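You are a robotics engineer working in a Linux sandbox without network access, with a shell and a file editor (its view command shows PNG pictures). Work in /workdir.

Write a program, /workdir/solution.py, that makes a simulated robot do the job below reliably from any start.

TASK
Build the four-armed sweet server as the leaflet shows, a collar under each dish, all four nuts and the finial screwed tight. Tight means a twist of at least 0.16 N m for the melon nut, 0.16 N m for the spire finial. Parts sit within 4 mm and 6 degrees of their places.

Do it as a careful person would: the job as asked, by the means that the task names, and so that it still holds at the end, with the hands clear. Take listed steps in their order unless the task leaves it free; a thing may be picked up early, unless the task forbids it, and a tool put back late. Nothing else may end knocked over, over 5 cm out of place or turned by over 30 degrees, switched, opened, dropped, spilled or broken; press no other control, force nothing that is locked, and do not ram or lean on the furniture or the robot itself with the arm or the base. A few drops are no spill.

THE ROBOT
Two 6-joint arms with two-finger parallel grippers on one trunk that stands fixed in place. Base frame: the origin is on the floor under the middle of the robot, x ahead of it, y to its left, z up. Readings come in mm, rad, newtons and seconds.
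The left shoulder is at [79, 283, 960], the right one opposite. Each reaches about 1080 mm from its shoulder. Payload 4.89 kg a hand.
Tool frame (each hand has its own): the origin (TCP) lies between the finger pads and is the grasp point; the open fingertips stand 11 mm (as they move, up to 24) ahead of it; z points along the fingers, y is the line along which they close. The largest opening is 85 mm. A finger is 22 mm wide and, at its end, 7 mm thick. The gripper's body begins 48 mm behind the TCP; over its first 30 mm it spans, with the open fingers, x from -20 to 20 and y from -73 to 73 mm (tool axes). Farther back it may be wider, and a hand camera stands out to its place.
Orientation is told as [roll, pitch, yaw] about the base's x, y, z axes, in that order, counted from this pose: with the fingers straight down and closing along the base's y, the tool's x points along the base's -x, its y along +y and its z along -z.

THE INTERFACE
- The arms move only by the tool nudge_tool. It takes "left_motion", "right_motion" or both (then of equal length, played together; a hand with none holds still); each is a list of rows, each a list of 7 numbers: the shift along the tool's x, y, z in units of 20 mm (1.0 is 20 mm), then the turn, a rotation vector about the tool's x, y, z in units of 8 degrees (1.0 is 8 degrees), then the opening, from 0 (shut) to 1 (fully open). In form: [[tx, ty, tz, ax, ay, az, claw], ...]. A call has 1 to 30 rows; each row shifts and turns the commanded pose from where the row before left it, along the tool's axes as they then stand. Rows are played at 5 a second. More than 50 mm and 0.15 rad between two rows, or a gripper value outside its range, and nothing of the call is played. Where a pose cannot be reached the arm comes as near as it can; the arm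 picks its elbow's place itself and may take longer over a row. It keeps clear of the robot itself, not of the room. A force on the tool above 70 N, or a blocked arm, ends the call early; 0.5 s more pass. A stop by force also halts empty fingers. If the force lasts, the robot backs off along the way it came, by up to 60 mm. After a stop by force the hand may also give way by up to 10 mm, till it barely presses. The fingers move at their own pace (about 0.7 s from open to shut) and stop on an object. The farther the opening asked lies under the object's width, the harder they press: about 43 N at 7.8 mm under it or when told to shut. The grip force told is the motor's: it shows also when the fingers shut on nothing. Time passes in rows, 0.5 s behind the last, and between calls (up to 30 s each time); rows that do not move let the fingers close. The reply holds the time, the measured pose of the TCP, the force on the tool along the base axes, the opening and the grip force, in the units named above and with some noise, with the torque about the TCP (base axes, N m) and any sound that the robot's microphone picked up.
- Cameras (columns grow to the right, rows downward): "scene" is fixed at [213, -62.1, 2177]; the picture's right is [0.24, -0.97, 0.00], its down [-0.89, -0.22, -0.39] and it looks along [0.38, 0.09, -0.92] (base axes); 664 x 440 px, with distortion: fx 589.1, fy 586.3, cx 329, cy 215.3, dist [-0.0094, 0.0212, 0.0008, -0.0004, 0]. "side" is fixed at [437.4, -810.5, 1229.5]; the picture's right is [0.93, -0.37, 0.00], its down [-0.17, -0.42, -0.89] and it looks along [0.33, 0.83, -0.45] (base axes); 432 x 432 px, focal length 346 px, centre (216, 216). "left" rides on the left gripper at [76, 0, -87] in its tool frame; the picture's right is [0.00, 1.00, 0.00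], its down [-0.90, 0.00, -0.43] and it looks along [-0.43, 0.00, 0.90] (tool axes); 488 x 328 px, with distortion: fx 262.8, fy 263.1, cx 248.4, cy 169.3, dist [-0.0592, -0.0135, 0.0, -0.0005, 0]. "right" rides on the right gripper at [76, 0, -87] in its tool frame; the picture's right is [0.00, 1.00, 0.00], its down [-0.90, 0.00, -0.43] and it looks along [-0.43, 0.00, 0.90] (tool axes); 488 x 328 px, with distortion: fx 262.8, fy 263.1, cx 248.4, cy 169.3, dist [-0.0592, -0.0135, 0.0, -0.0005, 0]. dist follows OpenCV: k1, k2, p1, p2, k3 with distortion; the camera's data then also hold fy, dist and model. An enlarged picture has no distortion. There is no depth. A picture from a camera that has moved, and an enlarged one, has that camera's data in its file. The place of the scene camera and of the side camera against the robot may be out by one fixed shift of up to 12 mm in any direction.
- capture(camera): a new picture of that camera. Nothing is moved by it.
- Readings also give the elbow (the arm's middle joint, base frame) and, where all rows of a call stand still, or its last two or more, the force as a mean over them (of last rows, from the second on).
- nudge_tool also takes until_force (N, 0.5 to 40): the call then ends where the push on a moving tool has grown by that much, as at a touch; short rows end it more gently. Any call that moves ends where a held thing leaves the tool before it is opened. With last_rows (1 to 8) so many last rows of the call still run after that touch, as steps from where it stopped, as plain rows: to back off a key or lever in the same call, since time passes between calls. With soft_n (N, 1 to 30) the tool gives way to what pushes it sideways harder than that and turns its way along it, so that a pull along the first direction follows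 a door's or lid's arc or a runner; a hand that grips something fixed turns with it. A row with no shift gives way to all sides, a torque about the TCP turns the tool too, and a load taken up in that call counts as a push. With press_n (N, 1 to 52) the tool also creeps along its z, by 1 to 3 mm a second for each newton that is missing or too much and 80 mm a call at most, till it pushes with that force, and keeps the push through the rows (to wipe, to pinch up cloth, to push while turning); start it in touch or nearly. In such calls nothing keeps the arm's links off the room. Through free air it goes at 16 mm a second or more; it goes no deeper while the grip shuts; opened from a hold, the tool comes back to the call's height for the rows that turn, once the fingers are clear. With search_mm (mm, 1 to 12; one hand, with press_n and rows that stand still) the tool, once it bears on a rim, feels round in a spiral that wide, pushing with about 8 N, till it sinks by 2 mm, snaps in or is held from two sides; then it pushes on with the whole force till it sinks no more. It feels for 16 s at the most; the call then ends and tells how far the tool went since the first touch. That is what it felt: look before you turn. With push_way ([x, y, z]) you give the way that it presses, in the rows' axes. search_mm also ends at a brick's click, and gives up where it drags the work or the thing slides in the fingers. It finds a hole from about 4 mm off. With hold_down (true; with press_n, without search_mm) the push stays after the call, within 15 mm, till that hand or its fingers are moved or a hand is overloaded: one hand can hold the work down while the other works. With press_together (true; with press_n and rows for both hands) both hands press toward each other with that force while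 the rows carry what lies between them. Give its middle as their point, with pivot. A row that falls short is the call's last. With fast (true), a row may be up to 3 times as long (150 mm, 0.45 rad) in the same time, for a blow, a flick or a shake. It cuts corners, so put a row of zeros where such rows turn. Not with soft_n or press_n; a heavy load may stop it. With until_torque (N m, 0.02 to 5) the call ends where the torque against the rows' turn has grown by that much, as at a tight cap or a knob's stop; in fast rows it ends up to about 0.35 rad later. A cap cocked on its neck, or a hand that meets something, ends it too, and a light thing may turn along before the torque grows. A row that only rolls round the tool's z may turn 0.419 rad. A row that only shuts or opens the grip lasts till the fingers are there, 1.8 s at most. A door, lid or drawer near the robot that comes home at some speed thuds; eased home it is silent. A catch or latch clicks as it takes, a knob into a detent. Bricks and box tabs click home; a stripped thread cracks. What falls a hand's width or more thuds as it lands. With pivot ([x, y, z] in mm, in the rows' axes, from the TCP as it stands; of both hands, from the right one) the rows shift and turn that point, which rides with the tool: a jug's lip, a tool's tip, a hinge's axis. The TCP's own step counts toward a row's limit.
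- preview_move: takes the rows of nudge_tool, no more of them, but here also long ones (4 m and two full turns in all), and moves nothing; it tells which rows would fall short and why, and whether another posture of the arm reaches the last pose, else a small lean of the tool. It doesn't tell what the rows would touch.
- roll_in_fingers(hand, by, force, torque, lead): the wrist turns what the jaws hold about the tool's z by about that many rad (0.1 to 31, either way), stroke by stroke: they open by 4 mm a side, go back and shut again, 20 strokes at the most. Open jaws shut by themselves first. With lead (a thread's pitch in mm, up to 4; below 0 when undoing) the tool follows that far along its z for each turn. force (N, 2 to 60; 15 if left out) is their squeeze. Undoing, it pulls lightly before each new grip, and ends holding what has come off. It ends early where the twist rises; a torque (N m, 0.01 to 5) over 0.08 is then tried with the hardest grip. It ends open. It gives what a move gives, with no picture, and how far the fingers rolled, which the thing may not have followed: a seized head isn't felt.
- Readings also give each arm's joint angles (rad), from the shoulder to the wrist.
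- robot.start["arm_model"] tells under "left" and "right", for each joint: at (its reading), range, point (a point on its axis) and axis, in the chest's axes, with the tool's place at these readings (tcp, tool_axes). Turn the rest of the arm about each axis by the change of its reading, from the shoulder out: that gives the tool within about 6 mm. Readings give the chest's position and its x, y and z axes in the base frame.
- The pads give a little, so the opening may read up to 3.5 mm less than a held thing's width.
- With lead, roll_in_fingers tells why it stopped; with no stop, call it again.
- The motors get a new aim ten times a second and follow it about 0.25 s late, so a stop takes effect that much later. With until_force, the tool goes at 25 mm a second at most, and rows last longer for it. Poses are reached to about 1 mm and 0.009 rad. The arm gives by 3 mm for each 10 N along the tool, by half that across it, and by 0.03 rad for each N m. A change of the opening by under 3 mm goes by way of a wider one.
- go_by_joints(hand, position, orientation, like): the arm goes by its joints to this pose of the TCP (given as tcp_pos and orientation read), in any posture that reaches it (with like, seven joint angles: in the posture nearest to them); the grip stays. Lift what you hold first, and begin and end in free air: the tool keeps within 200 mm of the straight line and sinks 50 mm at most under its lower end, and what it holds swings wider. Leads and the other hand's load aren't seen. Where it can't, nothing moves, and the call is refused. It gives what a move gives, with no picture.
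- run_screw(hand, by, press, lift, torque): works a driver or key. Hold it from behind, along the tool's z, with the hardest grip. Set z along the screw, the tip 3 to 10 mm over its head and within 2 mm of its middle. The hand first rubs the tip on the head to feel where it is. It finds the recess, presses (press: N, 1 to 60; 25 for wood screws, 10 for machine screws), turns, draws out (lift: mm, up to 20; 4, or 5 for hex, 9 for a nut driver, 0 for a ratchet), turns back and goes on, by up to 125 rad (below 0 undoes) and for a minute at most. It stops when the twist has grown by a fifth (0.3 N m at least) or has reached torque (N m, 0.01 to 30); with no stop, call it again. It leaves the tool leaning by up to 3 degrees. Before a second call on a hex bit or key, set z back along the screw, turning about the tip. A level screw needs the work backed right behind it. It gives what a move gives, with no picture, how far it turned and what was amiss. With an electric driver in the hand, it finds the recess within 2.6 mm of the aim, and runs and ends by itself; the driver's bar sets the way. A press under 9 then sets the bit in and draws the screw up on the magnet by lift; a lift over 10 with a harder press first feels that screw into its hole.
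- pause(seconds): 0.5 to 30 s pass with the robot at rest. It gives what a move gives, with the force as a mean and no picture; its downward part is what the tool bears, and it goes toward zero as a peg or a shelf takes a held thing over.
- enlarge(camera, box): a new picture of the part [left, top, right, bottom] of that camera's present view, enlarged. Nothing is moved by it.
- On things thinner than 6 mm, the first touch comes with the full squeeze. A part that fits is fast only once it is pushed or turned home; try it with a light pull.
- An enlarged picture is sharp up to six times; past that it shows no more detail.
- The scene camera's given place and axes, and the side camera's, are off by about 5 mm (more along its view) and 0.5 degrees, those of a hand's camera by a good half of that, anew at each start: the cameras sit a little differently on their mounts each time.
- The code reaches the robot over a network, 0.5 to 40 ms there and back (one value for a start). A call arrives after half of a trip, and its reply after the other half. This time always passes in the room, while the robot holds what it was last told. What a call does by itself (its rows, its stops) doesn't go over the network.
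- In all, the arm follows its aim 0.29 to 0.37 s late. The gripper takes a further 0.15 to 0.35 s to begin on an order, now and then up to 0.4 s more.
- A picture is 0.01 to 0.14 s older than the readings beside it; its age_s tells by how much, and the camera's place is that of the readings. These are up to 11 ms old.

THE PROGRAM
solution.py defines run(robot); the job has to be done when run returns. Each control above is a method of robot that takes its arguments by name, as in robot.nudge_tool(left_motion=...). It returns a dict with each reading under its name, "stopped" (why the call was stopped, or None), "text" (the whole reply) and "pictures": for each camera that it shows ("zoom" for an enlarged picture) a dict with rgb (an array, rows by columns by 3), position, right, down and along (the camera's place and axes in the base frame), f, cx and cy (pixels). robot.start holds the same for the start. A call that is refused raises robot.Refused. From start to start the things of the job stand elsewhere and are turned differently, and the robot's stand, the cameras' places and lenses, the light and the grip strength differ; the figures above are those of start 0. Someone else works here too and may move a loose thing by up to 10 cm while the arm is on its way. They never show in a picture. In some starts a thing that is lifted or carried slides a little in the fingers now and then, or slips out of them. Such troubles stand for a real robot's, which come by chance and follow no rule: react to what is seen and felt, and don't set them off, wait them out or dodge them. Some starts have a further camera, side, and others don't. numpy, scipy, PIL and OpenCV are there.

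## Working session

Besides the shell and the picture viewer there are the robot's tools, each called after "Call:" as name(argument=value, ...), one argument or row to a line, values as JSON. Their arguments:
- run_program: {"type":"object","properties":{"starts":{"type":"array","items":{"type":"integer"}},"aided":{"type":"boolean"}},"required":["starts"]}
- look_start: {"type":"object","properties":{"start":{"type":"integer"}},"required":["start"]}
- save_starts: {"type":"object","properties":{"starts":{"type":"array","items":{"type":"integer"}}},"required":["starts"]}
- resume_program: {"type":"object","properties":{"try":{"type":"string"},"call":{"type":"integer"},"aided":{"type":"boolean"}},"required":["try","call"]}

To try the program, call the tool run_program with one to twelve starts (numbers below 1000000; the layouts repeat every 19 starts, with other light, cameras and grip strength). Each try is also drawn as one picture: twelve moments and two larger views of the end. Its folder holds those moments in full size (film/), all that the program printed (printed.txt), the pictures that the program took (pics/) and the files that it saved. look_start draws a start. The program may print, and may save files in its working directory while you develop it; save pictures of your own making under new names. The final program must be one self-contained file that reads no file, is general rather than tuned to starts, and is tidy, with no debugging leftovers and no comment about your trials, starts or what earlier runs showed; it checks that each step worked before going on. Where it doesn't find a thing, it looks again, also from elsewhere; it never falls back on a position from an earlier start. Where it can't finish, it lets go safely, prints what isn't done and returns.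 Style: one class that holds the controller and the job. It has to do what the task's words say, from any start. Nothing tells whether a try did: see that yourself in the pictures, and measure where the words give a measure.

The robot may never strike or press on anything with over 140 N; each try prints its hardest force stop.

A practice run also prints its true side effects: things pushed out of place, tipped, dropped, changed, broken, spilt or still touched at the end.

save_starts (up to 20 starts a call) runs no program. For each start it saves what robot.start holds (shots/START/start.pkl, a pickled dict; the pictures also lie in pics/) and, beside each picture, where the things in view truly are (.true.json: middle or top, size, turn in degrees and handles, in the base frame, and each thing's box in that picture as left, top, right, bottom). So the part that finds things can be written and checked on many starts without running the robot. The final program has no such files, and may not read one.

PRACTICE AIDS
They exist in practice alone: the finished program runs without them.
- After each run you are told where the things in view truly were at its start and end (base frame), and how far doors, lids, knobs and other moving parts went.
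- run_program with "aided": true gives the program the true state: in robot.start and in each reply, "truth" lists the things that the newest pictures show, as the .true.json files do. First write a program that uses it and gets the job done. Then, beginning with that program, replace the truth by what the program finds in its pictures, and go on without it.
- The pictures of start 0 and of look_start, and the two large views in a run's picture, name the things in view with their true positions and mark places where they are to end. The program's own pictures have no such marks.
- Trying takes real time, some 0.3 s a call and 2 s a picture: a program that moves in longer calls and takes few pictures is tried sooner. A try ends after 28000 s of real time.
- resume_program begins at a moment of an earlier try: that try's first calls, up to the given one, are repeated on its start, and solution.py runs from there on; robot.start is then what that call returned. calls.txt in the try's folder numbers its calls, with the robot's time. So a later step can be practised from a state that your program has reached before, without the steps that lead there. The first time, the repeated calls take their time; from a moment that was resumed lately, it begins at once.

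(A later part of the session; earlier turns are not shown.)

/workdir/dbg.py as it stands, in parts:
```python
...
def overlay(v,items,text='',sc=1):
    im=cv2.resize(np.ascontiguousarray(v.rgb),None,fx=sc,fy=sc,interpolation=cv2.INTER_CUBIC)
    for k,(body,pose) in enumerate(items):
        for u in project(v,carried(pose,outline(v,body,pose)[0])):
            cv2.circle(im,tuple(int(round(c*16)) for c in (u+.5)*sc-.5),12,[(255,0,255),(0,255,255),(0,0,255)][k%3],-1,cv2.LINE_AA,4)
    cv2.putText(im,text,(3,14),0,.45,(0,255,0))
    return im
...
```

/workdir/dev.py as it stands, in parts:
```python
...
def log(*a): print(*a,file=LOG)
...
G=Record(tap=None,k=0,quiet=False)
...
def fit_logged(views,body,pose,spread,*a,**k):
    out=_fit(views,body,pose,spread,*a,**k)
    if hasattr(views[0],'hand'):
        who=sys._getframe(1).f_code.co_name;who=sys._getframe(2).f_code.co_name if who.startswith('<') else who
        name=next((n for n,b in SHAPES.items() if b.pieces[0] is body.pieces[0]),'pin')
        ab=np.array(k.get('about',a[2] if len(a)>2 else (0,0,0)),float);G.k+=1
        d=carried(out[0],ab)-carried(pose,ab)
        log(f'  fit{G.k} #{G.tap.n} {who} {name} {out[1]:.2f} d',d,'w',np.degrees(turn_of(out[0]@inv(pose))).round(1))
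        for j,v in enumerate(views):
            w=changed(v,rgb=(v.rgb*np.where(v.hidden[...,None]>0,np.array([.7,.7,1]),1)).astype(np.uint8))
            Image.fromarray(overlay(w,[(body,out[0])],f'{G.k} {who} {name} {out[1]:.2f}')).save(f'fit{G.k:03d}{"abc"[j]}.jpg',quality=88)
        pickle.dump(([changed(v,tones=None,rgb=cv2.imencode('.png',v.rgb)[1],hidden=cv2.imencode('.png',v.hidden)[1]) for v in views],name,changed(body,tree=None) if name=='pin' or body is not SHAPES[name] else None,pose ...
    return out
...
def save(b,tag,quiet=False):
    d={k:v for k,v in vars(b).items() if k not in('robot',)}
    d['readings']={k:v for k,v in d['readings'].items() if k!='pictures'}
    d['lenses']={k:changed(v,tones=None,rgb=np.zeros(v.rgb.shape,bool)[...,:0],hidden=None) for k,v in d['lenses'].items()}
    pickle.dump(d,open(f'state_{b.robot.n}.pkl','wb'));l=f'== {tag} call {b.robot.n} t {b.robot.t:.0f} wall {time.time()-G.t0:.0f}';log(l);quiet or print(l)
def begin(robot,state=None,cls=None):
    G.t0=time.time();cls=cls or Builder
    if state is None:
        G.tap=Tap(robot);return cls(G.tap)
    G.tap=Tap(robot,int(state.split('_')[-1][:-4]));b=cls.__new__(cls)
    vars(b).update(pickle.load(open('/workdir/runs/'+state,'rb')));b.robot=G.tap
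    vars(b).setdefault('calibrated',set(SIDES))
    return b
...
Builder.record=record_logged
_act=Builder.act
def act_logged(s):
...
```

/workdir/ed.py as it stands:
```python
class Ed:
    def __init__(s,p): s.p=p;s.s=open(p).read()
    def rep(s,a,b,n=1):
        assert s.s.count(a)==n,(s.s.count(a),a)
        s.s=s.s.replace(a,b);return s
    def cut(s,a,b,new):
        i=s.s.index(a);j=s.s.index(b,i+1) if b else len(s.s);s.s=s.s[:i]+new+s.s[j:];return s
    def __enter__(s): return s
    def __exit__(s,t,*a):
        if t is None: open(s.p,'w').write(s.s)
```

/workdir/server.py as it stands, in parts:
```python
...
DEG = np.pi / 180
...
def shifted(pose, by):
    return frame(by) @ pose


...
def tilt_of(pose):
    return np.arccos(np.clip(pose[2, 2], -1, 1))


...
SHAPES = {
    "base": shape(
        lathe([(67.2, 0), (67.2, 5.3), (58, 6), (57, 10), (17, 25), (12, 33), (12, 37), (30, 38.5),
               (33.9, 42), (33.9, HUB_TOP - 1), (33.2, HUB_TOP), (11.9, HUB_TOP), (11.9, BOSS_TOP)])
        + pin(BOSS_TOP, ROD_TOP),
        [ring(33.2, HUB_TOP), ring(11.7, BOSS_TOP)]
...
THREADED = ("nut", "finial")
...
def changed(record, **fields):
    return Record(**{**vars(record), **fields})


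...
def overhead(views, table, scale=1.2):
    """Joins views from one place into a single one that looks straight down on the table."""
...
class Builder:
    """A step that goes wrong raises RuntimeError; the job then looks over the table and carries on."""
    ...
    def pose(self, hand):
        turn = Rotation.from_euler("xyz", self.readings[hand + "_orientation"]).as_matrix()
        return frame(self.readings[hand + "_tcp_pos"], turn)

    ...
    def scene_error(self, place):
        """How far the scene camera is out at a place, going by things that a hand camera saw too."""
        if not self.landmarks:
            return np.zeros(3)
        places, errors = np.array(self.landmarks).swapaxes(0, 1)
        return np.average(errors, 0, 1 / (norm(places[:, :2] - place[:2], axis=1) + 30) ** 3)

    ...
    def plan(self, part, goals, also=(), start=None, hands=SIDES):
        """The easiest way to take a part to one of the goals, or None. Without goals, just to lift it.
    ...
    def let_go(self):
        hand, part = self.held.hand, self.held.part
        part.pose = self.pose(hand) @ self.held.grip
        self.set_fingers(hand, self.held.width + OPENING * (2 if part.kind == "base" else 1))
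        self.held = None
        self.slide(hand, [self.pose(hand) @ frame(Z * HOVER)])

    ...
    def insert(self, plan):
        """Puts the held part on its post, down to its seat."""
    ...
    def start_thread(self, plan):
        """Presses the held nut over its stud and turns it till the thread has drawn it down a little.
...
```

View /workdir/runs/037_start34/film.png

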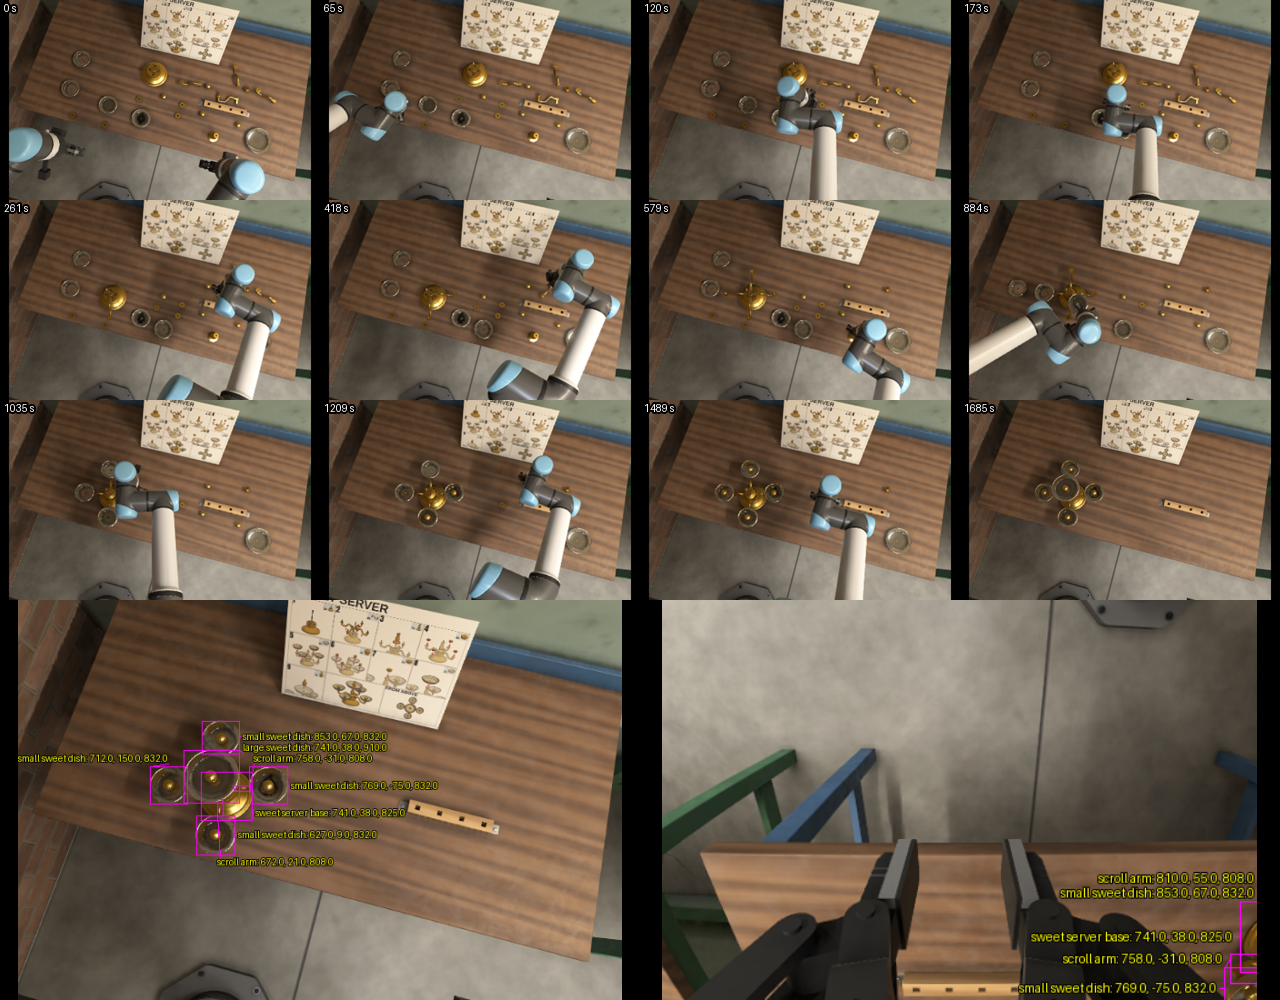

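```bash
cd /workdir && grep -h -i -E 'sound|crack|thud|click' runs/037_*/log.txt | cut -c1-260; echo; grep -n -B9 -A32 'Setback: the left' runs/037_start34/log.txt | cut -c1-150 | grep -v ' go_b .*travel'; echo ....; grep -n -B9 -A8 'Setback: the small' runs/037_start34/log.txt | cut -c1-150;  echo ....; grep -n -B6 -A12 'Setback: the right' runs/037_start47/log.txt | cut -c1-150; echo ...; grep -n -B4 -A12 'Setback' runs/037_start53/log.txt | cut -c1-150
```

```text
  #450 nudg r t604 w790 [671.5 108.7 949.2] F[-0.6 -0.6  0. ] g0.1 travel<measure_post stopped in row 11 (right hand): the held thing left the tool ['heard: thud']

740-  fit301 #515 attempt small dish 0.80 d [ 0.8   1.58 -0.52] w [0. 0. 0.]
741-  #516 nudg l t815 w1031 [715.2 307.6 774.1] F[ 0.7  0.4 -0.4] g12.8 go_gently<take 
742-  #517 go_b l t816 w1032 [715.6 304.8 769.9] F[-0.2  0.1  0.3] g12.8 take<mount 
743-  #518 nudg l t818 w1034 [715.8 304.6 770.7] F[-0.4 -0.7  2.2] g4.4 set_fingers<grip 
744-  #519 nudg l t819 w1037 [715.2 305.9 796.5] F[ 0.   0.3 -2.2] g4.0 go_gently<take 
745-  fit302 #520 attempt small dish 0.75 d [ 1.1   0.79 -1.17] w [ 1.4  1.4 -0.4]
746-  #521 nudg l t822 w1041 [731.6 266.  950.8] F[-0.5  1.7 -0.2] g0.0 travel<measure_post stopped in row 8 (left hand): the held thing left the tool
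747-act>mount>insert>line_up>measure_post>travel>
748:!! Setback: the left arm was stopped: stopped in row 8 (left hand): the held thing left the tool; the commanded pose is now the measured one
749-  #522 nudg l t823 w1042 [730.4 269.4 949.4] F[ 0.9 -0.1  0.1] g12.8 set_fingers<let_go 
750-  #523 nudg l t824 w1043 [ 723.2  295.7 1003.4] F[-0.1 -0.3  0. ] g12.8 let_go<back_off 
751-  #524 nudg l t827 w1046 [ 400.4  520.2 1019.9] F[ 0.1 -0.3 -0.3] g12.8 travel<park 
753-== act call 541 t 828 wall 1064
754-  #542 nudg l t840 w1073 [873.9 327.4 824.5] F[ 0.1  0.6 -0.4] g12.8 travel<take 
756-  fit303 #544 attempt small dish 0.82 d [ 1.05  1.29 -0.33] w [-0.  0. -0.]
757-  #545 nudg l t844 w1078 [880.7 303.8 775. ] F[ 0.6 -0.6 -0.2] g12.8 go_gently<take 
758-  #546 go_b l t845 w1079 [881.1 302.  769.9] F[ 0.1 -0.2 -0.8] g12.8 take<mount 
759-  #547 nudg l t846 w1080 [881.3 301.7 771.2] F[ 0.5 -1.   2.7] g4.8 set_fingers<grip 
760-  #548 nudg l t848 w1083 [881.2 302.2 795.6] F[ 0.  -0.4 -0.1] g0.0 go_gently<take 
761-act>mount>take>measure_grip>check_grip>
762-!! Setback: the small dish isn't between the fingers
763-  #549 nudg l t850 w1085 [881.4 302.3 795.8] F[-0.2  0.3  0.4] g12.6 set_fingers<let_go 
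764-  #550 nudg l t851 w1086 [874.6 327.5 850.3] F[-0.6 -0.1  0.8] g12.6 let_go<back_off 
765-  #551 nudg l t855 w1090 [ 399.3  519.8 1020.5] F[-0.6 -0.1 -0.2] g12.6 travel<park 
767-== act call 568 t 856 wall 1108
768-  #569 nudg l t868 w1117 [856.8 182.5 825. ] F[ 0.4  0.1 -0.4] g12.6 travel<take 
770-  fit304 #571 attempt small dish 0.88 d [-0.13  0.1  -0.24] w [-0.  0.  0.]
771-  #572 nudg l t872 w1122 [869.9 205.3 776.7] F[-0.4  0.1  0.3] g12.6 go_gently<take 
772-  #573 go_b l t872 w1123 [871.1 208.5 769.9] F[0.1 0.4 1.6] g12.6 take<mount 
773-  #574 nudg l t874 w1124 [871.8 208.6 771. ] F[0.4 0.6 2.5] g4.6 set_fingers<grip 
774-  #575 nudg l t876 w1127 [870.5 208.  796.6] F[ 0.   0.8 -0.7] g4.5 go_gently<take 
775-  fit305 #576 attempt small dish 0.78 d [ 0.03 -0.2  -0.5 ] w [-1.4  0.7  0.4]
776-  #577 nudg l t880 w1133 [630.1   9.7 887.8] F[ 0.5  0.2 -0.8] g4.5 travel<measure_post 
778-  #580 nudg l t883 w1138 [663.7 -60.7 886.7] F[-0.2 -0.7 -0.5] g4.5 travel<measure_post 
780-  fit306 #582 measure_post collar 0.97 d [-0.38 -0.62 -0.04] w [-0.5 -1.   0. ]
....
753-== act call 541 t 828 wall 1064
754-  #542 nudg l t840 w1073 [873.9 327.4 824.5] F[ 0.1  0.6 -0.4] g12.8 travel<take 
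755-  #543 go_b l t841 w1074 [873.2 327.4 823.6] F[0.1 0.2 0.4] g12.8 travel<take 
756-  fit303 #544 attempt small dish 0.82 d [ 1.05  1.29 -0.33] w [-0.  0. -0.]
757-  #545 nudg l t844 w1078 [880.7 303.8 775. ] F[ 0.6 -0.6 -0.2] g12.8 go_gently<take 
758-  #546 go_b l t845 w1079 [881.1 302.  769.9] F[ 0.1 -0.2 -0.8] g12.8 take<mount 
759-  #547 nudg l t846 w1080 [881.3 301.7 771.2] F[ 0.5 -1.   2.7] g4.8 set_fingers<grip 
760-  #548 nudg l t848 w1083 [881.2 302.2 795.6] F[ 0.  -0.4 -0.1] g0.0 go_gently<take 
761-act>mount>take>measure_grip>check_grip>
762:!! Setback: the small dish isn't between the fingers
763-  #549 nudg l t850 w1085 [881.4 302.3 795.8] F[-0.2  0.3  0.4] g12.6 set_fingers<let_go 
764-  #550 nudg l t851 w1086 [874.6 327.5 850.3] F[-0.6 -0.1  0.8] g12.6 let_go<back_off 
765-  #551 nudg l t855 w1090 [ 399.3  519.8 1020.5] F[-0.6 -0.1 -0.2] g12.6 travel<park 
766-  #552 go_b l t856 w1090 [ 399.4  520.  1020.6] F[0.3 0.  0.3] g12.6 travel<park 
767-== act call 568 t 856 wall 1108
768-  #569 nudg l t868 w1117 [856.8 182.5 825. ] F[ 0.4  0.1 -0.4] g12.6 travel<take 
769-  #570 go_b l t868 w1118 [857.2 184.4 823. ] F[-0.6  0.   0. ] g12.6 travel<take 
770-  fit304 #571 attempt small dish 0.88 d [-0.13  0.1  -0.24] w [-0.  0.  0.]
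....
534-  #446 go_b r t598 w780 [741.6 205.3 770.1] F[ 0.4  0.7 -0.4] g12.7 take<mount 
535-  #447 nudg r t599 w782 [742.  205.3 771. ] F[-0.9 -0.5  3.1] g4.0 set_fingers<grip 
536-  #448 nudg r t601 w785 [741.1 207.3 796.1] F[-0.5  0.1 -0.4] g4.0 go_gently<take 
537-  fit152 #449 attempt small dish 0.79 d [-0.39  0.67  0.12] w [1.9 0.7 0.4]
538-  #450 nudg r t604 w790 [671.5 108.7 949.2] F[-0.6 -0.6  0. ] g0.1 travel<measure_post stopped in row 11 (right hand): the held thing left the too
539-act>mount>insert>line_up>measure_post>travel>
540:!! Setback: the right arm was stopped: stopped in row 11 (right hand): the held thing left the tool; the commanded pose is now the measured one
541-  #451 nudg r t606 w792 [672.1 110.7 948.3] F[-0.1  0.6 -0.6] g13.1 set_fingers<let_go 
542-  #452 nudg r t606 w793 [ 648.1  121.1 1004.5] F[ 0.3 -0.3 -0.5] g13.1 let_go<back_off 
543-  #453 nudg r t611 w797 [ 402.8 -520.1 1015. ] F[-0.2 -0.3  0.2] g13.1 travel<park 
544-  #454 go_b r t612 w797 [ 399.7 -520.3 1019.5] F[ 0.6  0.2 -0.6] g13.1 travel<park 
545-== act call 471 t 612 wall 818
546-  #472 nudg l t622 w827 [683.2 141.2 822.7] F[ 0.1 -0.4 -0.4] g13.6 travel<take 
547-  #473 go_b l t623 w828 [685.9 142.8 823.4] F[ 0.3 -0.6 -0.8] g13.6 travel<take 
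548-  fit153 #474 attempt small dish 0.82 d [ 0.07  0.29 -0.06] w [-0.  0. -0.]
549-  #475 nudg l t626 w832 [699.1 165.2 775.4] F[ 0.5 -0.5 -0.2] g13.6 go_gently<take 
550-  #476 go_b l t627 w833 [699.3 166.1 769.4] F[0.4 0.3 0.1] g13.6 take<mount 
551-  #477 nudg l t628 w834 [699.5 166.4 770.6] F[-0.2  1.   2.3] g4.9 set_fingers<grip 
552-  #478 nudg l t630 w836 [699.3 167.4 797.6] F[-0.1  0.6 -0.1] g4.3 go_gently<take 
...
662-  #565 nudg r t808 w1014 [ 618.7 -330.6  822. ] F[ 0.8  0.8 -0.1] g13.3 travel<take 
663-  #566 go_b r t809 w1014 [ 619.8 -330.   822.7] F[ 0.2 -0.1 -0.7] g13.3 travel<take 
664-  fit178 #567 attempt small dish 0.04 d [  5.35 -12.08   0.  ] w [ 0.  0. -0.]
665-act>mount>take>locate>
666:!! Setback: the small dish isn't where it was
667-  #568 nudg r t812 w1018 [ 401.2 -521.4 1022. ] F[-0.6 -0.2 -0.2] g13.3 travel<park 
668-  #569 go_b r t812 w1019 [ 400.7 -519.9 1019.9] F[ 0.  -0.4  0.5] g13.3 travel<park 
669-== act call 585 t 812 wall 1035
670-  #586 nudg r t821 w1042 [ 613.  -419.7  824.1] F[ 0.   1.6 -0.7] g13.3 travel<take 
671-  #587 go_b r t822 w1043 [ 612.9 -422.   823.4] F[ 0.2 -0.4 -0.6] g13.3 travel<take 
672-  fit179 #588 attempt small dish 0.82 d [-0.93 -0.28 -0.7 ] w [-0.  0. -0.]
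673-  #589 nudg r t825 w1047 [ 625.3 -400.8  775.6] F[-0.2  0.4 -0.2] g13.3 go_gently<take 
674-  #590 go_b r t826 w1047 [ 626.  -398.9  769.2] F[-0.1  0.  -0.1] g13.3 take<mount 
675-  #591 nudg r t827 w1049 [ 626.  -398.9  770.4] F[-0.8  0.6  2.8] g4.7 set_fingers<grip 
676-  #592 nudg r t829 w1052 [ 625.8 -398.7  795.9] F[ 0.4  0.  -1.8] g4.3 go_gently<take 
677-  fit180 #593 attempt small dish 0.74 d [-0.02 -0.78 -0.94] w [-1.2  0.6 -0.3]
678-  #594 nudg r t832 w1059 [ 852.1 -180.8  883.9] F[-0.5 -0.4 -1.2] g4.3 travel<measure_post 
```

```bash
cd /workdir && for r in runs/037_*; do grep -E '^!! (twist|left)' $r/log.txt | awk '/left/{printf "\n"} /twist/{gsub(/[\[\],]/,""); printf "%s ", $6}'; echo; done
```

```text
0.13 0.27 0.27 0.32 
0.17 0.19 0.22 0.29 0.22 
0.2 0.29 0.08 0.23 0.33 
0.07 0.14 0.11 0.19 0.25 0.36 0.05 0.27 
0.1 0.09 0.23 0.09 0.22 0.23 

0.19 0.24 0.23 0.24 
0.25 0.2 0.33 0.11 0.23 
0.17 0.26 0.28 0.12 0.27 
0.21 0.18 0.17 0.2 0.28 0.15 0.25 0.35 
0.27 0.19 0.23 0.15 0.25 

0.15 0.19 0.3 0.35 0.33 
0.17 0.24 0.38 0.19 0.28 
0.2 0.36 0.36 0.19 0.26 
0.15 0.26 0.34 0.25 
0.12 0.32 0.3 0.14 0.25 

0.16 0.22 0.28 0.13 0.2 0.33 
0.13 0.31 0.16 0.21 0.23 0.23 
0.19 0.27 0.3 0.17 0.23 
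0.11 0.12 0.27 0.25 0.32 
0.19 0.22 0.32 0.12 0.22 
```

```bash
cd /workdir && cp server.py safe_v2.py && cat > clumsy.py <<'E'
"""practice only: opens the fingers now and then while carrying, and skips the long screwing"""
from dev import *
class Clumsy(Builder):
    chance={'arm':.3,'column':.5,'collar':.4,'small dish':.3,'large dish':.4,'nut':.5,'finial':.7};most=2
    def setup(s,seed): s.rng=np.random.default_rng(seed);s.drops=Counter();s.armed=None;return s
    def take(s,plan):
        s.armed=None;ok=Builder.take(s,plan);k=plan.part.kind
        if ok and s.rng.random()<s.chance[k] and s.drops[k]<s.most+(k=='nut'): s.armed=int(s.rng.integers(0,14))
        return ok
    def call(s,control,**a):
        if control=='nudge_tool' and s.held and getattr(s,'armed',None) is not None and sys._getframe(2).f_code.co_name=='travel':
            key=s.held.hand+'_motion'
            if key in a:
                rows=a[key];k=min(s.armed,len(rows)-1);s.armed=None;s.drops[s.held.part.kind]+=1
                a[key]=rows[:k]+[r[:6]+[(s.held.width+7)/85] for r in (rows[k:]+[[0]*7]*3)[:3]]
                a[key]=a[key][:30];Builder.call(s,control,**a)
                server.print(f'Dropped {s.held.part.kind} at {s.pose(s.held.hand)[:3,3].round()} lean {tilt_of(s.pose(s.held.hand))/DEG:.0f}')
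                r=dict(Builder.call(s,control,**{key:[[0]*7]}));r['stopped']='left the tool';return r
        return Builder.call(s,control,**a)
    def measure_post(s,*a,**k):
        out=Builder.measure_post(s,*a,**k);s.armed=None;return out
    def screw_on(s,plan): s.start_thread(plan);s.let_go()
    def check_seat(s,plan):
        if plan.part.kind not in THREADED: Builder.check_seat(s,plan)
E
python - <<'E'
from ed import Ed
with Ed('/workdir/dev.py') as e:
    e.rep("_act=Builder.act",'''_survey=Builder.survey
def survey_logged(s):
    before=[id(p) for p in s.loose];keep=list(s.loose);_views=s.scene_views;V=[]
    def views(): V.extend(_views());return V
    pickle.dump({k:v for k,v in vars(s).items() if k not in('robot','readings','lenses')},open(f'pre_{s.robot.n}.pkl','wb'));n=s.robot.n
    s.scene_views=views
    try: _survey(s)
    finally: del s.scene_views
    top=overhead(V,s.table);pickle.dump([changed(v,tones=None,rgb=cv2.imencode('.png',v.rgb)[1],hidden=None) for v in V],open(f'scene_{n}.pkl','wb'))
    new=[p for p in s.loose if id(p) not in before]
    Image.fromarray(overlay(top,[(SHAPES[p.kind],shifted(p.pose,-s.scene_error(p.pose[:3,3]))) for p in new])).save(f'survey_{n}.jpg',quality=90)
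    if keep: log('  survey',n,[(p.kind,p.pose[:2,3].round().tolist(),round(tilt_of(p.pose)/DEG),round(p.score,2)) for p in new])
Builder.survey=survey_logged
_act=Builder.act''')
    e.rep("who=sys._getframe(2).f_code.co_name if who.startswith('<') else who","who=sys._getframe(2).f_code.co_name if who.startswith(('<','attempt')) else who")
    e.rep("    if hasattr(views[0],'hand'):\n","    if hasattr(views[0],'hand') and not(sys._getframe(2).f_code.co_name=='<genexpr>' and sys._getframe(4).f_code.co_name!='locate' and sys._getframe(3).f_code.co_name=='measure_grip'):\n")
E
cat > solution.py <<'E'
import sys; sys.path.insert(0,'/workdir')
from clumsy import *
def run(robot):
    b=begin(robot,cls=Clumsy).setup(int(robot.start['pictures']['scene']['rgb'].sum())%1000)
    b.run()
    print('wall',round(time.time()-G.t0))
E
python -c "import solution"; grep -n "survey_\|attempt" dev.py | head; df -h /workdir | tail -1; du -sh runs
```

```text
35:        who=sys._getframe(1).f_code.co_name;who=sys._getframe(2).f_code.co_name if who.startswith(('<','attempt')) else who
64:def survey_logged(s):
73:    Image.fromarray(overlay(top,[(SHAPES[p.kind],shifted(p.pose,-s.scene_error(p.pose[:3,3]))) for p in new])).save(f'survey_{n}.jpg',quality=90)
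75:Builder.survey=survey_logged
/dev/vda        252G  3.7G   78G   5% /
2.1G	runs
```

Call:
run_program(
  starts=[20,21,24,26],
)

```text
start 20: the program ran to its end; ended at 1507 s after 1116 calls; force stops 0; side effects: none; picture: runs/038_start20/film.png
truly, at the start (base frame, mm): sweet server base middle [799.0, -149.0, 825.0], turned -97.0 degrees; scroll arm middle [966.0, -268.0, 764.0], turned 19.0 degrees; leaf collar middle [749.0, 7.0, 745.0], turned -81.0 degrees; small sweet dish middle [890.0, 236.0, 750.0], turned 85.0 degrees; scroll arm middle [726.0, -420.0, 764.0], turned -178.0 degrees; leaf collar middle [801.0, 355.0, 745.0], turned -77.0 degrees; small sweet dish middle [644.0, 257.0, 750.0], turned 95.0 degrees; scroll arm middle [852.0, -526.0, 764.0], turned 91.0 degrees; leaf collar middle [741.0, 166.0, 745.0], turned -52.0 degrees; small sweet dish middle [655.0, 11.0, 750.0], turned -27.0 degrees; scroll arm middle [980.0, -575.0, 764.0], turned -57.0 degrees; leaf collar middle [905.0, -76.0, 745.0], turned 8.0 degrees; small sweet dish middle [926.0, 22.0, 750.0], turned 58.0 degrees; flanged column middle [662.0, -110.0, 777.0], turned 107.0 degrees; leaf collar middle [977.0, -139.0, 745.0], turned -25.0 degrees; large sweet dish middle [712.0, -669.0, 750.0], turned -115.0 degrees
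truly, at the end (base frame, mm): sweet server base middle [666.0, -83.0, 825.0], turned -102.0 degrees; scroll arm middle [651.0, -153.0, 808.0], turned -102.0 degrees; leaf collar middle [779.0, -106.0, 817.0], turned -99.0 degrees; small sweet dish middle [690.0, 31.0, 832.0], turned 56.0 degrees; scroll arm middle [596.0, -69.0, 808.0], turned 168.0 degrees; leaf collar middle [666.0, -83.0, 895.0], turned -97.0 degrees; small sweet dish middle [643.0, -197.0, 832.0], turned 66.0 degrees; scroll arm middle [680.0, -14.0, 808.0], turned 78.0 degrees; leaf collar middle [553.0, -59.0, 817.0], turned -66.0 degrees; small sweet dish middle [780.0, -106.0, 832.0], turned -11.0 degrees; scroll arm middle [735.0, -98.0, 808.0], turned -12.0 degrees; leaf collar middle [689.0, 31.0, 817.0], turned 8.0 degrees; small sweet dish middle [552.0, -59.0, 832.0], turned 29.0 degrees; flanged column middle [666.0, -83.0, 852.0], turned 151.0 degrees; leaf collar middle [641.0, -196.0, 817.0], turned -25.0 degrees; large sweet dish middle [666.0, -83.0, 910.0], turned -70.0 degrees
#93 Dropped small dish at [808. 106. 797.] lean 27
#94 Setback: the left arm was stopped: left the tool
#123 Dropped column at [ 680. -234.  866.] lean 0
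#124 Setback: the right arm was stopped: left the tool
#260 Dropped arm at [ 914. -237.  810.] lean 7
#261 Setback: the right arm was stopped: left the tool
#290 Dropped arm at [ 927. -248.  794.] lean 4
#291 Setback: the right arm was stopped: left the tool
#489 Setback: the column isn't between the fingers
#550 Dropped collar at [ 813. -142.  884.] lean 0
#551 Setback: the right arm was stopped: left the tool
#694 Dropped nut at [ 673. -266.  799.] lean 42
#695 Setback: the right arm was stopped: left the tool
#869 Dropped nut at [ 815. -224.  910.] lean 0
#870 Setback: the right arm was stopped: left the tool
#899 Dropped nut at [ 797. -150.  910.] lean 0
#900 Setback: the right arm was stopped: left the tool
#1116 The sweet server is built.
wall 2101

start 21: the program ran to its end; ended at 1526 s after 1144 calls; force stops 0; side effects: none; picture: runs/038_start21/film.png
truly, at the start (base frame, mm): sweet server base middle [918.0, -42.0, 825.0], turned -6.0 degrees; scroll arm middle [978.0, -404.0, 764.0], turned -106.0 degrees; leaf collar middle [732.0, 141.0, 745.0], turned 1.0 degrees; small sweet dish middle [784.0, 376.0, 750.0], turned -93.0 degrees; scroll arm middle [906.0, -498.0, 764.0], turned 81.0 degrees; leaf collar middle [920.0, 334.0, 745.0], turned 91.0 degrees; small sweet dish middle [666.0, 413.0, 750.0], turned -176.0 degrees; scroll arm middle [845.0, -462.0, 764.0], turned -97.0 degrees; leaf collar middle [854.0, 463.0, 745.0], turned -131.0 degrees; small sweet dish middle [620.0, 127.0, 750.0], turned -101.0 degrees; scroll arm middle [610.0, -385.0, 764.0], turned -89.0 degrees; leaf collar middle [807.0, 292.0, 745.0], turned 92.0 degrees; small sweet dish middle [905.0, 211.0, 750.0], turned 64.0 degrees;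 flanged column middle [761.0, -128.0, 777.0], turned -64.0 degrees; leaf collar middle [918.0, 85.0, 745.0], turned -58.0 degrees; large sweet dish middle [723.0, -385.0, 750.0], turned -22.0 degrees
truly, at the end (base frame, mm): sweet server base middle [658.0, 59.0, 825.0], turned -15.0 degrees; scroll arm middle [727.0, 41.0, 808.0], turned -15.0 degrees; leaf collar middle [546.0, 89.0, 817.0], turned 7.0 degrees; small sweet dish middle [771.0, 30.0, 832.0], turned -126.0 degrees; scroll arm middle [676.0, 128.0, 808.0], turned 75.0 degrees; leaf collar middle [770.0, 30.0, 817.0], turned 43.0 degrees; small sweet dish middle [628.0, -53.0, 832.0], turned 137.0 degrees; scroll arm middle [640.0, -9.0, 808.0], turned -105.0 degrees; leaf collar middle [658.0, 60.0, 895.0], turned -161.0 degrees; small sweet dish middle [545.0, 90.0, 832.0], turned -115.0 degrees; scroll arm middle [589.0, 78.0, 808.0], turned 165.0 degrees; leaf collar middle [688.0, 171.0, 817.0], turned 78.0 degrees; small sweet dish middle [688.0, 172.0, 832.0], turned 62.0 degrees; flanged column middle [658.0, 60.0, 852.0], turned -17.0 degrees; leaf collar middle [629.0, -53.0, 817.0], turned -73.0 degrees; large sweet dish middle [658.0, 59.0, 910.0], turned 23.0 degrees
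#116 Dropped nut at [ 706. -155.  797.] lean 0
#117 Setback: the right arm was stopped: left the tool
#145 Dropped nut at [801. 170. 798.] lean 0
#146 Setback: the left arm was stopped: left the tool
#284 Dropped arm at [ 859. -417.  990.] lean 6
#285 Setback: the right arm was stopped: left the tool
#315 Dropped arm at [ 895. -620.  795.] lean 0
#316 Setback: the right arm was stopped: left the tool
#415 Dropped column at [ 727.  -10. 1018.] lean 0
#416 Setback: the right arm was stopped: left the tool
#444 Dropped column at [ 766. -103.  851.] lean 0
#445 Setback: the right arm was stopped: left the tool
#501 Dropped collar at [699. -16. 884.] lean 7
#502 Setback: the left arm was stopped: left the tool
#530 Dropped collar at [ 769. -105.  796.] lean 30
#531 Setback: the right arm was stopped: left the tool
#820 Dropped nut at [ 665. -134.  910.] lean 0
#821 Setback: the right arm was stopped: left the tool
#1008 Dropped finial at [726.  25. 963.] lean 0
#1009 Setback: the right arm was stopped: left the tool
#1042 Dropped finial at [ 776. -116.  795.] lean 22
#1043 Setback: the right arm was stopped: left the tool
#1144 The sweet server is built.
wall 2135

start 24: the program ran to its end; ended at 1805 s after 1303 calls; force stops 0; side effects: none; picture: runs/038_start24/film.png
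truly, at the start (base frame, mm): sweet server base middle [783.0, -127.0, 825.0], turned -95.0 degrees; scroll arm middle [962.0, -378.0, 764.0], turned 107.0 degrees; leaf collar middle [886.0, 174.0, 745.0], turned 171.0 degrees; small sweet dish middle [786.0, 168.0, 750.0], turned -12.0 degrees; scroll arm middle [793.0, -267.0, 764.0], turned 16.0 degrees; leaf collar middle [1055.0, 257.0, 745.0], turned -176.0 degrees; small sweet dish middle [695.0, 400.0, 750.0], turned -64.0 degrees; scroll arm middle [940.0, -279.0, 764.0], turned -1.0 degrees; leaf collar middle [666.0, 214.0, 745.0], turned 141.0 degrees; small sweet dish middle [907.0, 22.0, 750.0], turned 11.0 degrees; scroll arm middle [898.0, -419.0, 764.0], turned -90.0 degrees; leaf collar middle [684.0, 15.0, 745.0], turned -30.0 degrees; small sweet dish middle [841.0, 319.0, 750.0], turned -97.0 degrees; flanged column middle [645.0, -138.0, 777.0], turned -106.0 degrees; leaf collar middle [634.0, 117.0, 745.0], turned 158.0 degrees; large sweet dish middle [647.0, -569.0, 750.0], turned 93.0 degrees
truly, at the end (base frame, mm): sweet server base middle [765.0, -87.0, 825.0], turned -95.0 degrees; scroll arm middle [758.0, -158.0, 808.0], turned -95.0 degrees; leaf collar middle [776.0, 28.0, 817.0], turned 172.0 degrees; small sweet dish middle [776.0, 29.0, 832.0], turned -41.0 degrees; scroll arm middle [694.0, -81.0, 808.0], turned 175.0 degrees; leaf collar middle [880.0, -98.0, 817.0], turned 127.0 degrees; small sweet dish middle [881.0, -99.0, 832.0], turned -80.0 degrees; scroll arm middle [772.0, -17.0, 808.0], turned 85.0 degrees; leaf collar middle [754.0, -203.0, 817.0], turned 112.0 degrees; small sweet dish middle [648.0, -76.0, 832.0], turned -18.0 degrees; scroll arm middle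 [835.0, -94.0, 808.0], turned -5.0 degrees; leaf collar middle [649.0, -77.0, 817.0], turned -100.0 degrees; small sweet dish middle [753.0, -204.0, 832.0], turned -156.0 degrees; flanged column middle [765.0, -87.0, 852.0], turned 82.0 degrees; leaf collar middle [765.0, -88.0, 895.0], turned -88.0 degrees; large sweet dish middle [647.0, -569.0, 750.0], turned 93.0 degrees
#137 Dropped arm at [ 849. -165.  878.] lean 8
#138 Setback: the right arm was stopped: left the tool
#164 Dropped arm at [831. -74. 905.] lean 8
#165 Setback: the right arm was stopped: left the tool
#256 Setback: the right arm was stopped: stopped in row 8 (right hand): the held thing left the tool; the commanded pose is now the measured one
#276 Setback: the arm isn't where it was
#429 Dropped column at [ 729.  -17. 1018.] lean 0
#430 Setback: the right arm was stopped: left the tool
#478 Dropped column at [630.  46. 800.] lean 40
#479 Setback: the right arm was stopped: left the tool
#581 Dropped collar at [776.  -8. 884.] lean 0
#582 Setback: the left arm was stopped: left the tool
#625 Not found: collar
#910 Dropped nut at [ 878. -306.  878.] lean 0
#911 Setback: the right arm was stopped: left the tool
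#969 Dropped collar at [858.  14. 856.] lean 0
#970 Setback: the left arm was stopped: left the tool
#990 Setback: the collar isn't where it was
#1013 Setback: the collar isn't where it was
#1051 Setback: the collar has slid in the fingers
#1077 Setback: the collar isn't where it was
#1137 Setback: the collar doesn't sit where it belongs
#1178 Not found: collar
#1178 Setback: no collar is in sight
#1219 Not found: collar
#1219 Setback: no collar is in sight
#1260 Not found: collar
#1260 Setback: no collar is in sight
#1301 Not found: collar
#1301 Setback: no collar is in sight
#1303 Not done, still to be mounted: 1 x collar, 1 x large dish, 1 x finial
wall 2428

start 26: the program ran to its end; ended at 994 s after 766 calls; force stops 0; side effects: none; picture: runs/038_start26/film.png
truly, at the start (base frame, mm): sweet server base middle [857.0, -33.0, 825.0], turned 4.0 degrees; scroll arm middle [774.0, -275.0, 764.0], turned -175.0 degrees; leaf collar middle [1067.0, 189.0, 745.0], turned 141.0 degrees; small sweet dish middle [749.0, 118.0, 750.0], turned -25.0 degrees; scroll arm middle [928.0, -544.0, 764.0], turned -8.0 degrees; leaf collar middle [843.0, 136.0, 745.0], turned 65.0 degrees; small sweet dish middle [754.0, 308.0, 750.0], turned -56.0 degrees; scroll arm middle [902.0, -268.0, 764.0], turned 174.0 degrees; leaf collar middle [743.0, 421.0, 745.0], turned -29.0 degrees; small sweet dish middle [689.0, -19.0, 750.0], turned 94.0 degrees; scroll arm middle [751.0, -182.0, 764.0], turned 74.0 degrees; leaf collar middle [646.0, 88.0, 745.0], turned -21.0 degrees; small sweet dish middle [968.0, 138.0, 750.0], turned 34.0 degrees; flanged column middle [636.0, -236.0, 777.0], turned 164.0 degrees; leaf collar middle [695.0, -350.0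, 745.0], turned -88.0 degrees; large sweet dish middle [693.0, -484.0, 750.0], turned 179.0 degrees
truly, at the end (base frame, mm): sweet server base middle [745.0, 36.0, 825.0], turned 7.0 degrees; scroll arm middle [736.0, 106.0, 808.0], turned 97.0 degrees; leaf collar middle [933.0, 103.0, 753.0], turned 135.0 degrees; small sweet dish middle [865.0, 234.0, 750.0], turned -12.0 degrees; scroll arm middle [754.0, -35.0, 808.0], turned -83.0 degrees; leaf collar middle [730.0, 151.0, 817.0], turned 80.0 degrees; small sweet dish middle [754.0, 308.0, 750.0], turned -56.0 degrees; scroll arm middle [675.0, 27.0, 808.0], turned -173.0 degrees; leaf collar middle [743.0, 421.0, 745.0], turned -29.0 degrees; small sweet dish middle [663.0, 141.0, 750.0], turned 104.0 degrees; scroll arm middle [816.0, 45.0, 808.0], turned 7.0 degrees; leaf collar middle [760.0, -78.0, 817.0], turned -82.0 degrees; small sweet dish middle [969.0, 139.0, 750.0], turned 34.0 degrees; flanged column middle [745.0, 36.0, 852.0], turned -174.0 degrees; leaf collar middle [695.0, -350.0, 745.0], turned -88.0 degrees; large sweet dish middle [693.0, -484.0, 750.0], turned 179.0 degrees
#99 Dropped small dish at [634. 172. 814.] lean 26
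#100 Setback: the left arm was stopped: left the tool
#130 Dropped small dish at [859. 289. 799.] lean 27
#131 Setback: the left arm was stopped: left the tool
#171 Dropped arm at [759. -40. 907.] lean 8
#172 Setback: the right arm was stopped: left the tool
#224 Dropped arm at [ 778. -137.  990.] lean 8
#225 Setback: the right arm was stopped: left the tool
#424 Dropped column at [669.  16. 990.] lean 0
#425 Setback: the right arm was stopped: left the tool
#563 Dropped collar at [830.  63. 951.] lean 38
#564 Setback: the left arm was stopped: left the tool
#588 Setback: the collar isn't where it was
#610 Setback: the collar isn't where it was
#632 Setback: the collar isn't where it was
#654 Setback: the collar isn't where it was
#676 Setback: the collar isn't where it was
#698 Setback: the collar isn't where it was
#720 Setback: the collar isn't where it was
#742 Setback: the collar isn't where it was
#764 Setback: the collar isn't where it was
#766 Not done, still to be mounted: 2 x collar, 4 x small dish, 4 x nut, 1 x collar, 1 x large dish, 1 x finial
wall 1373
```

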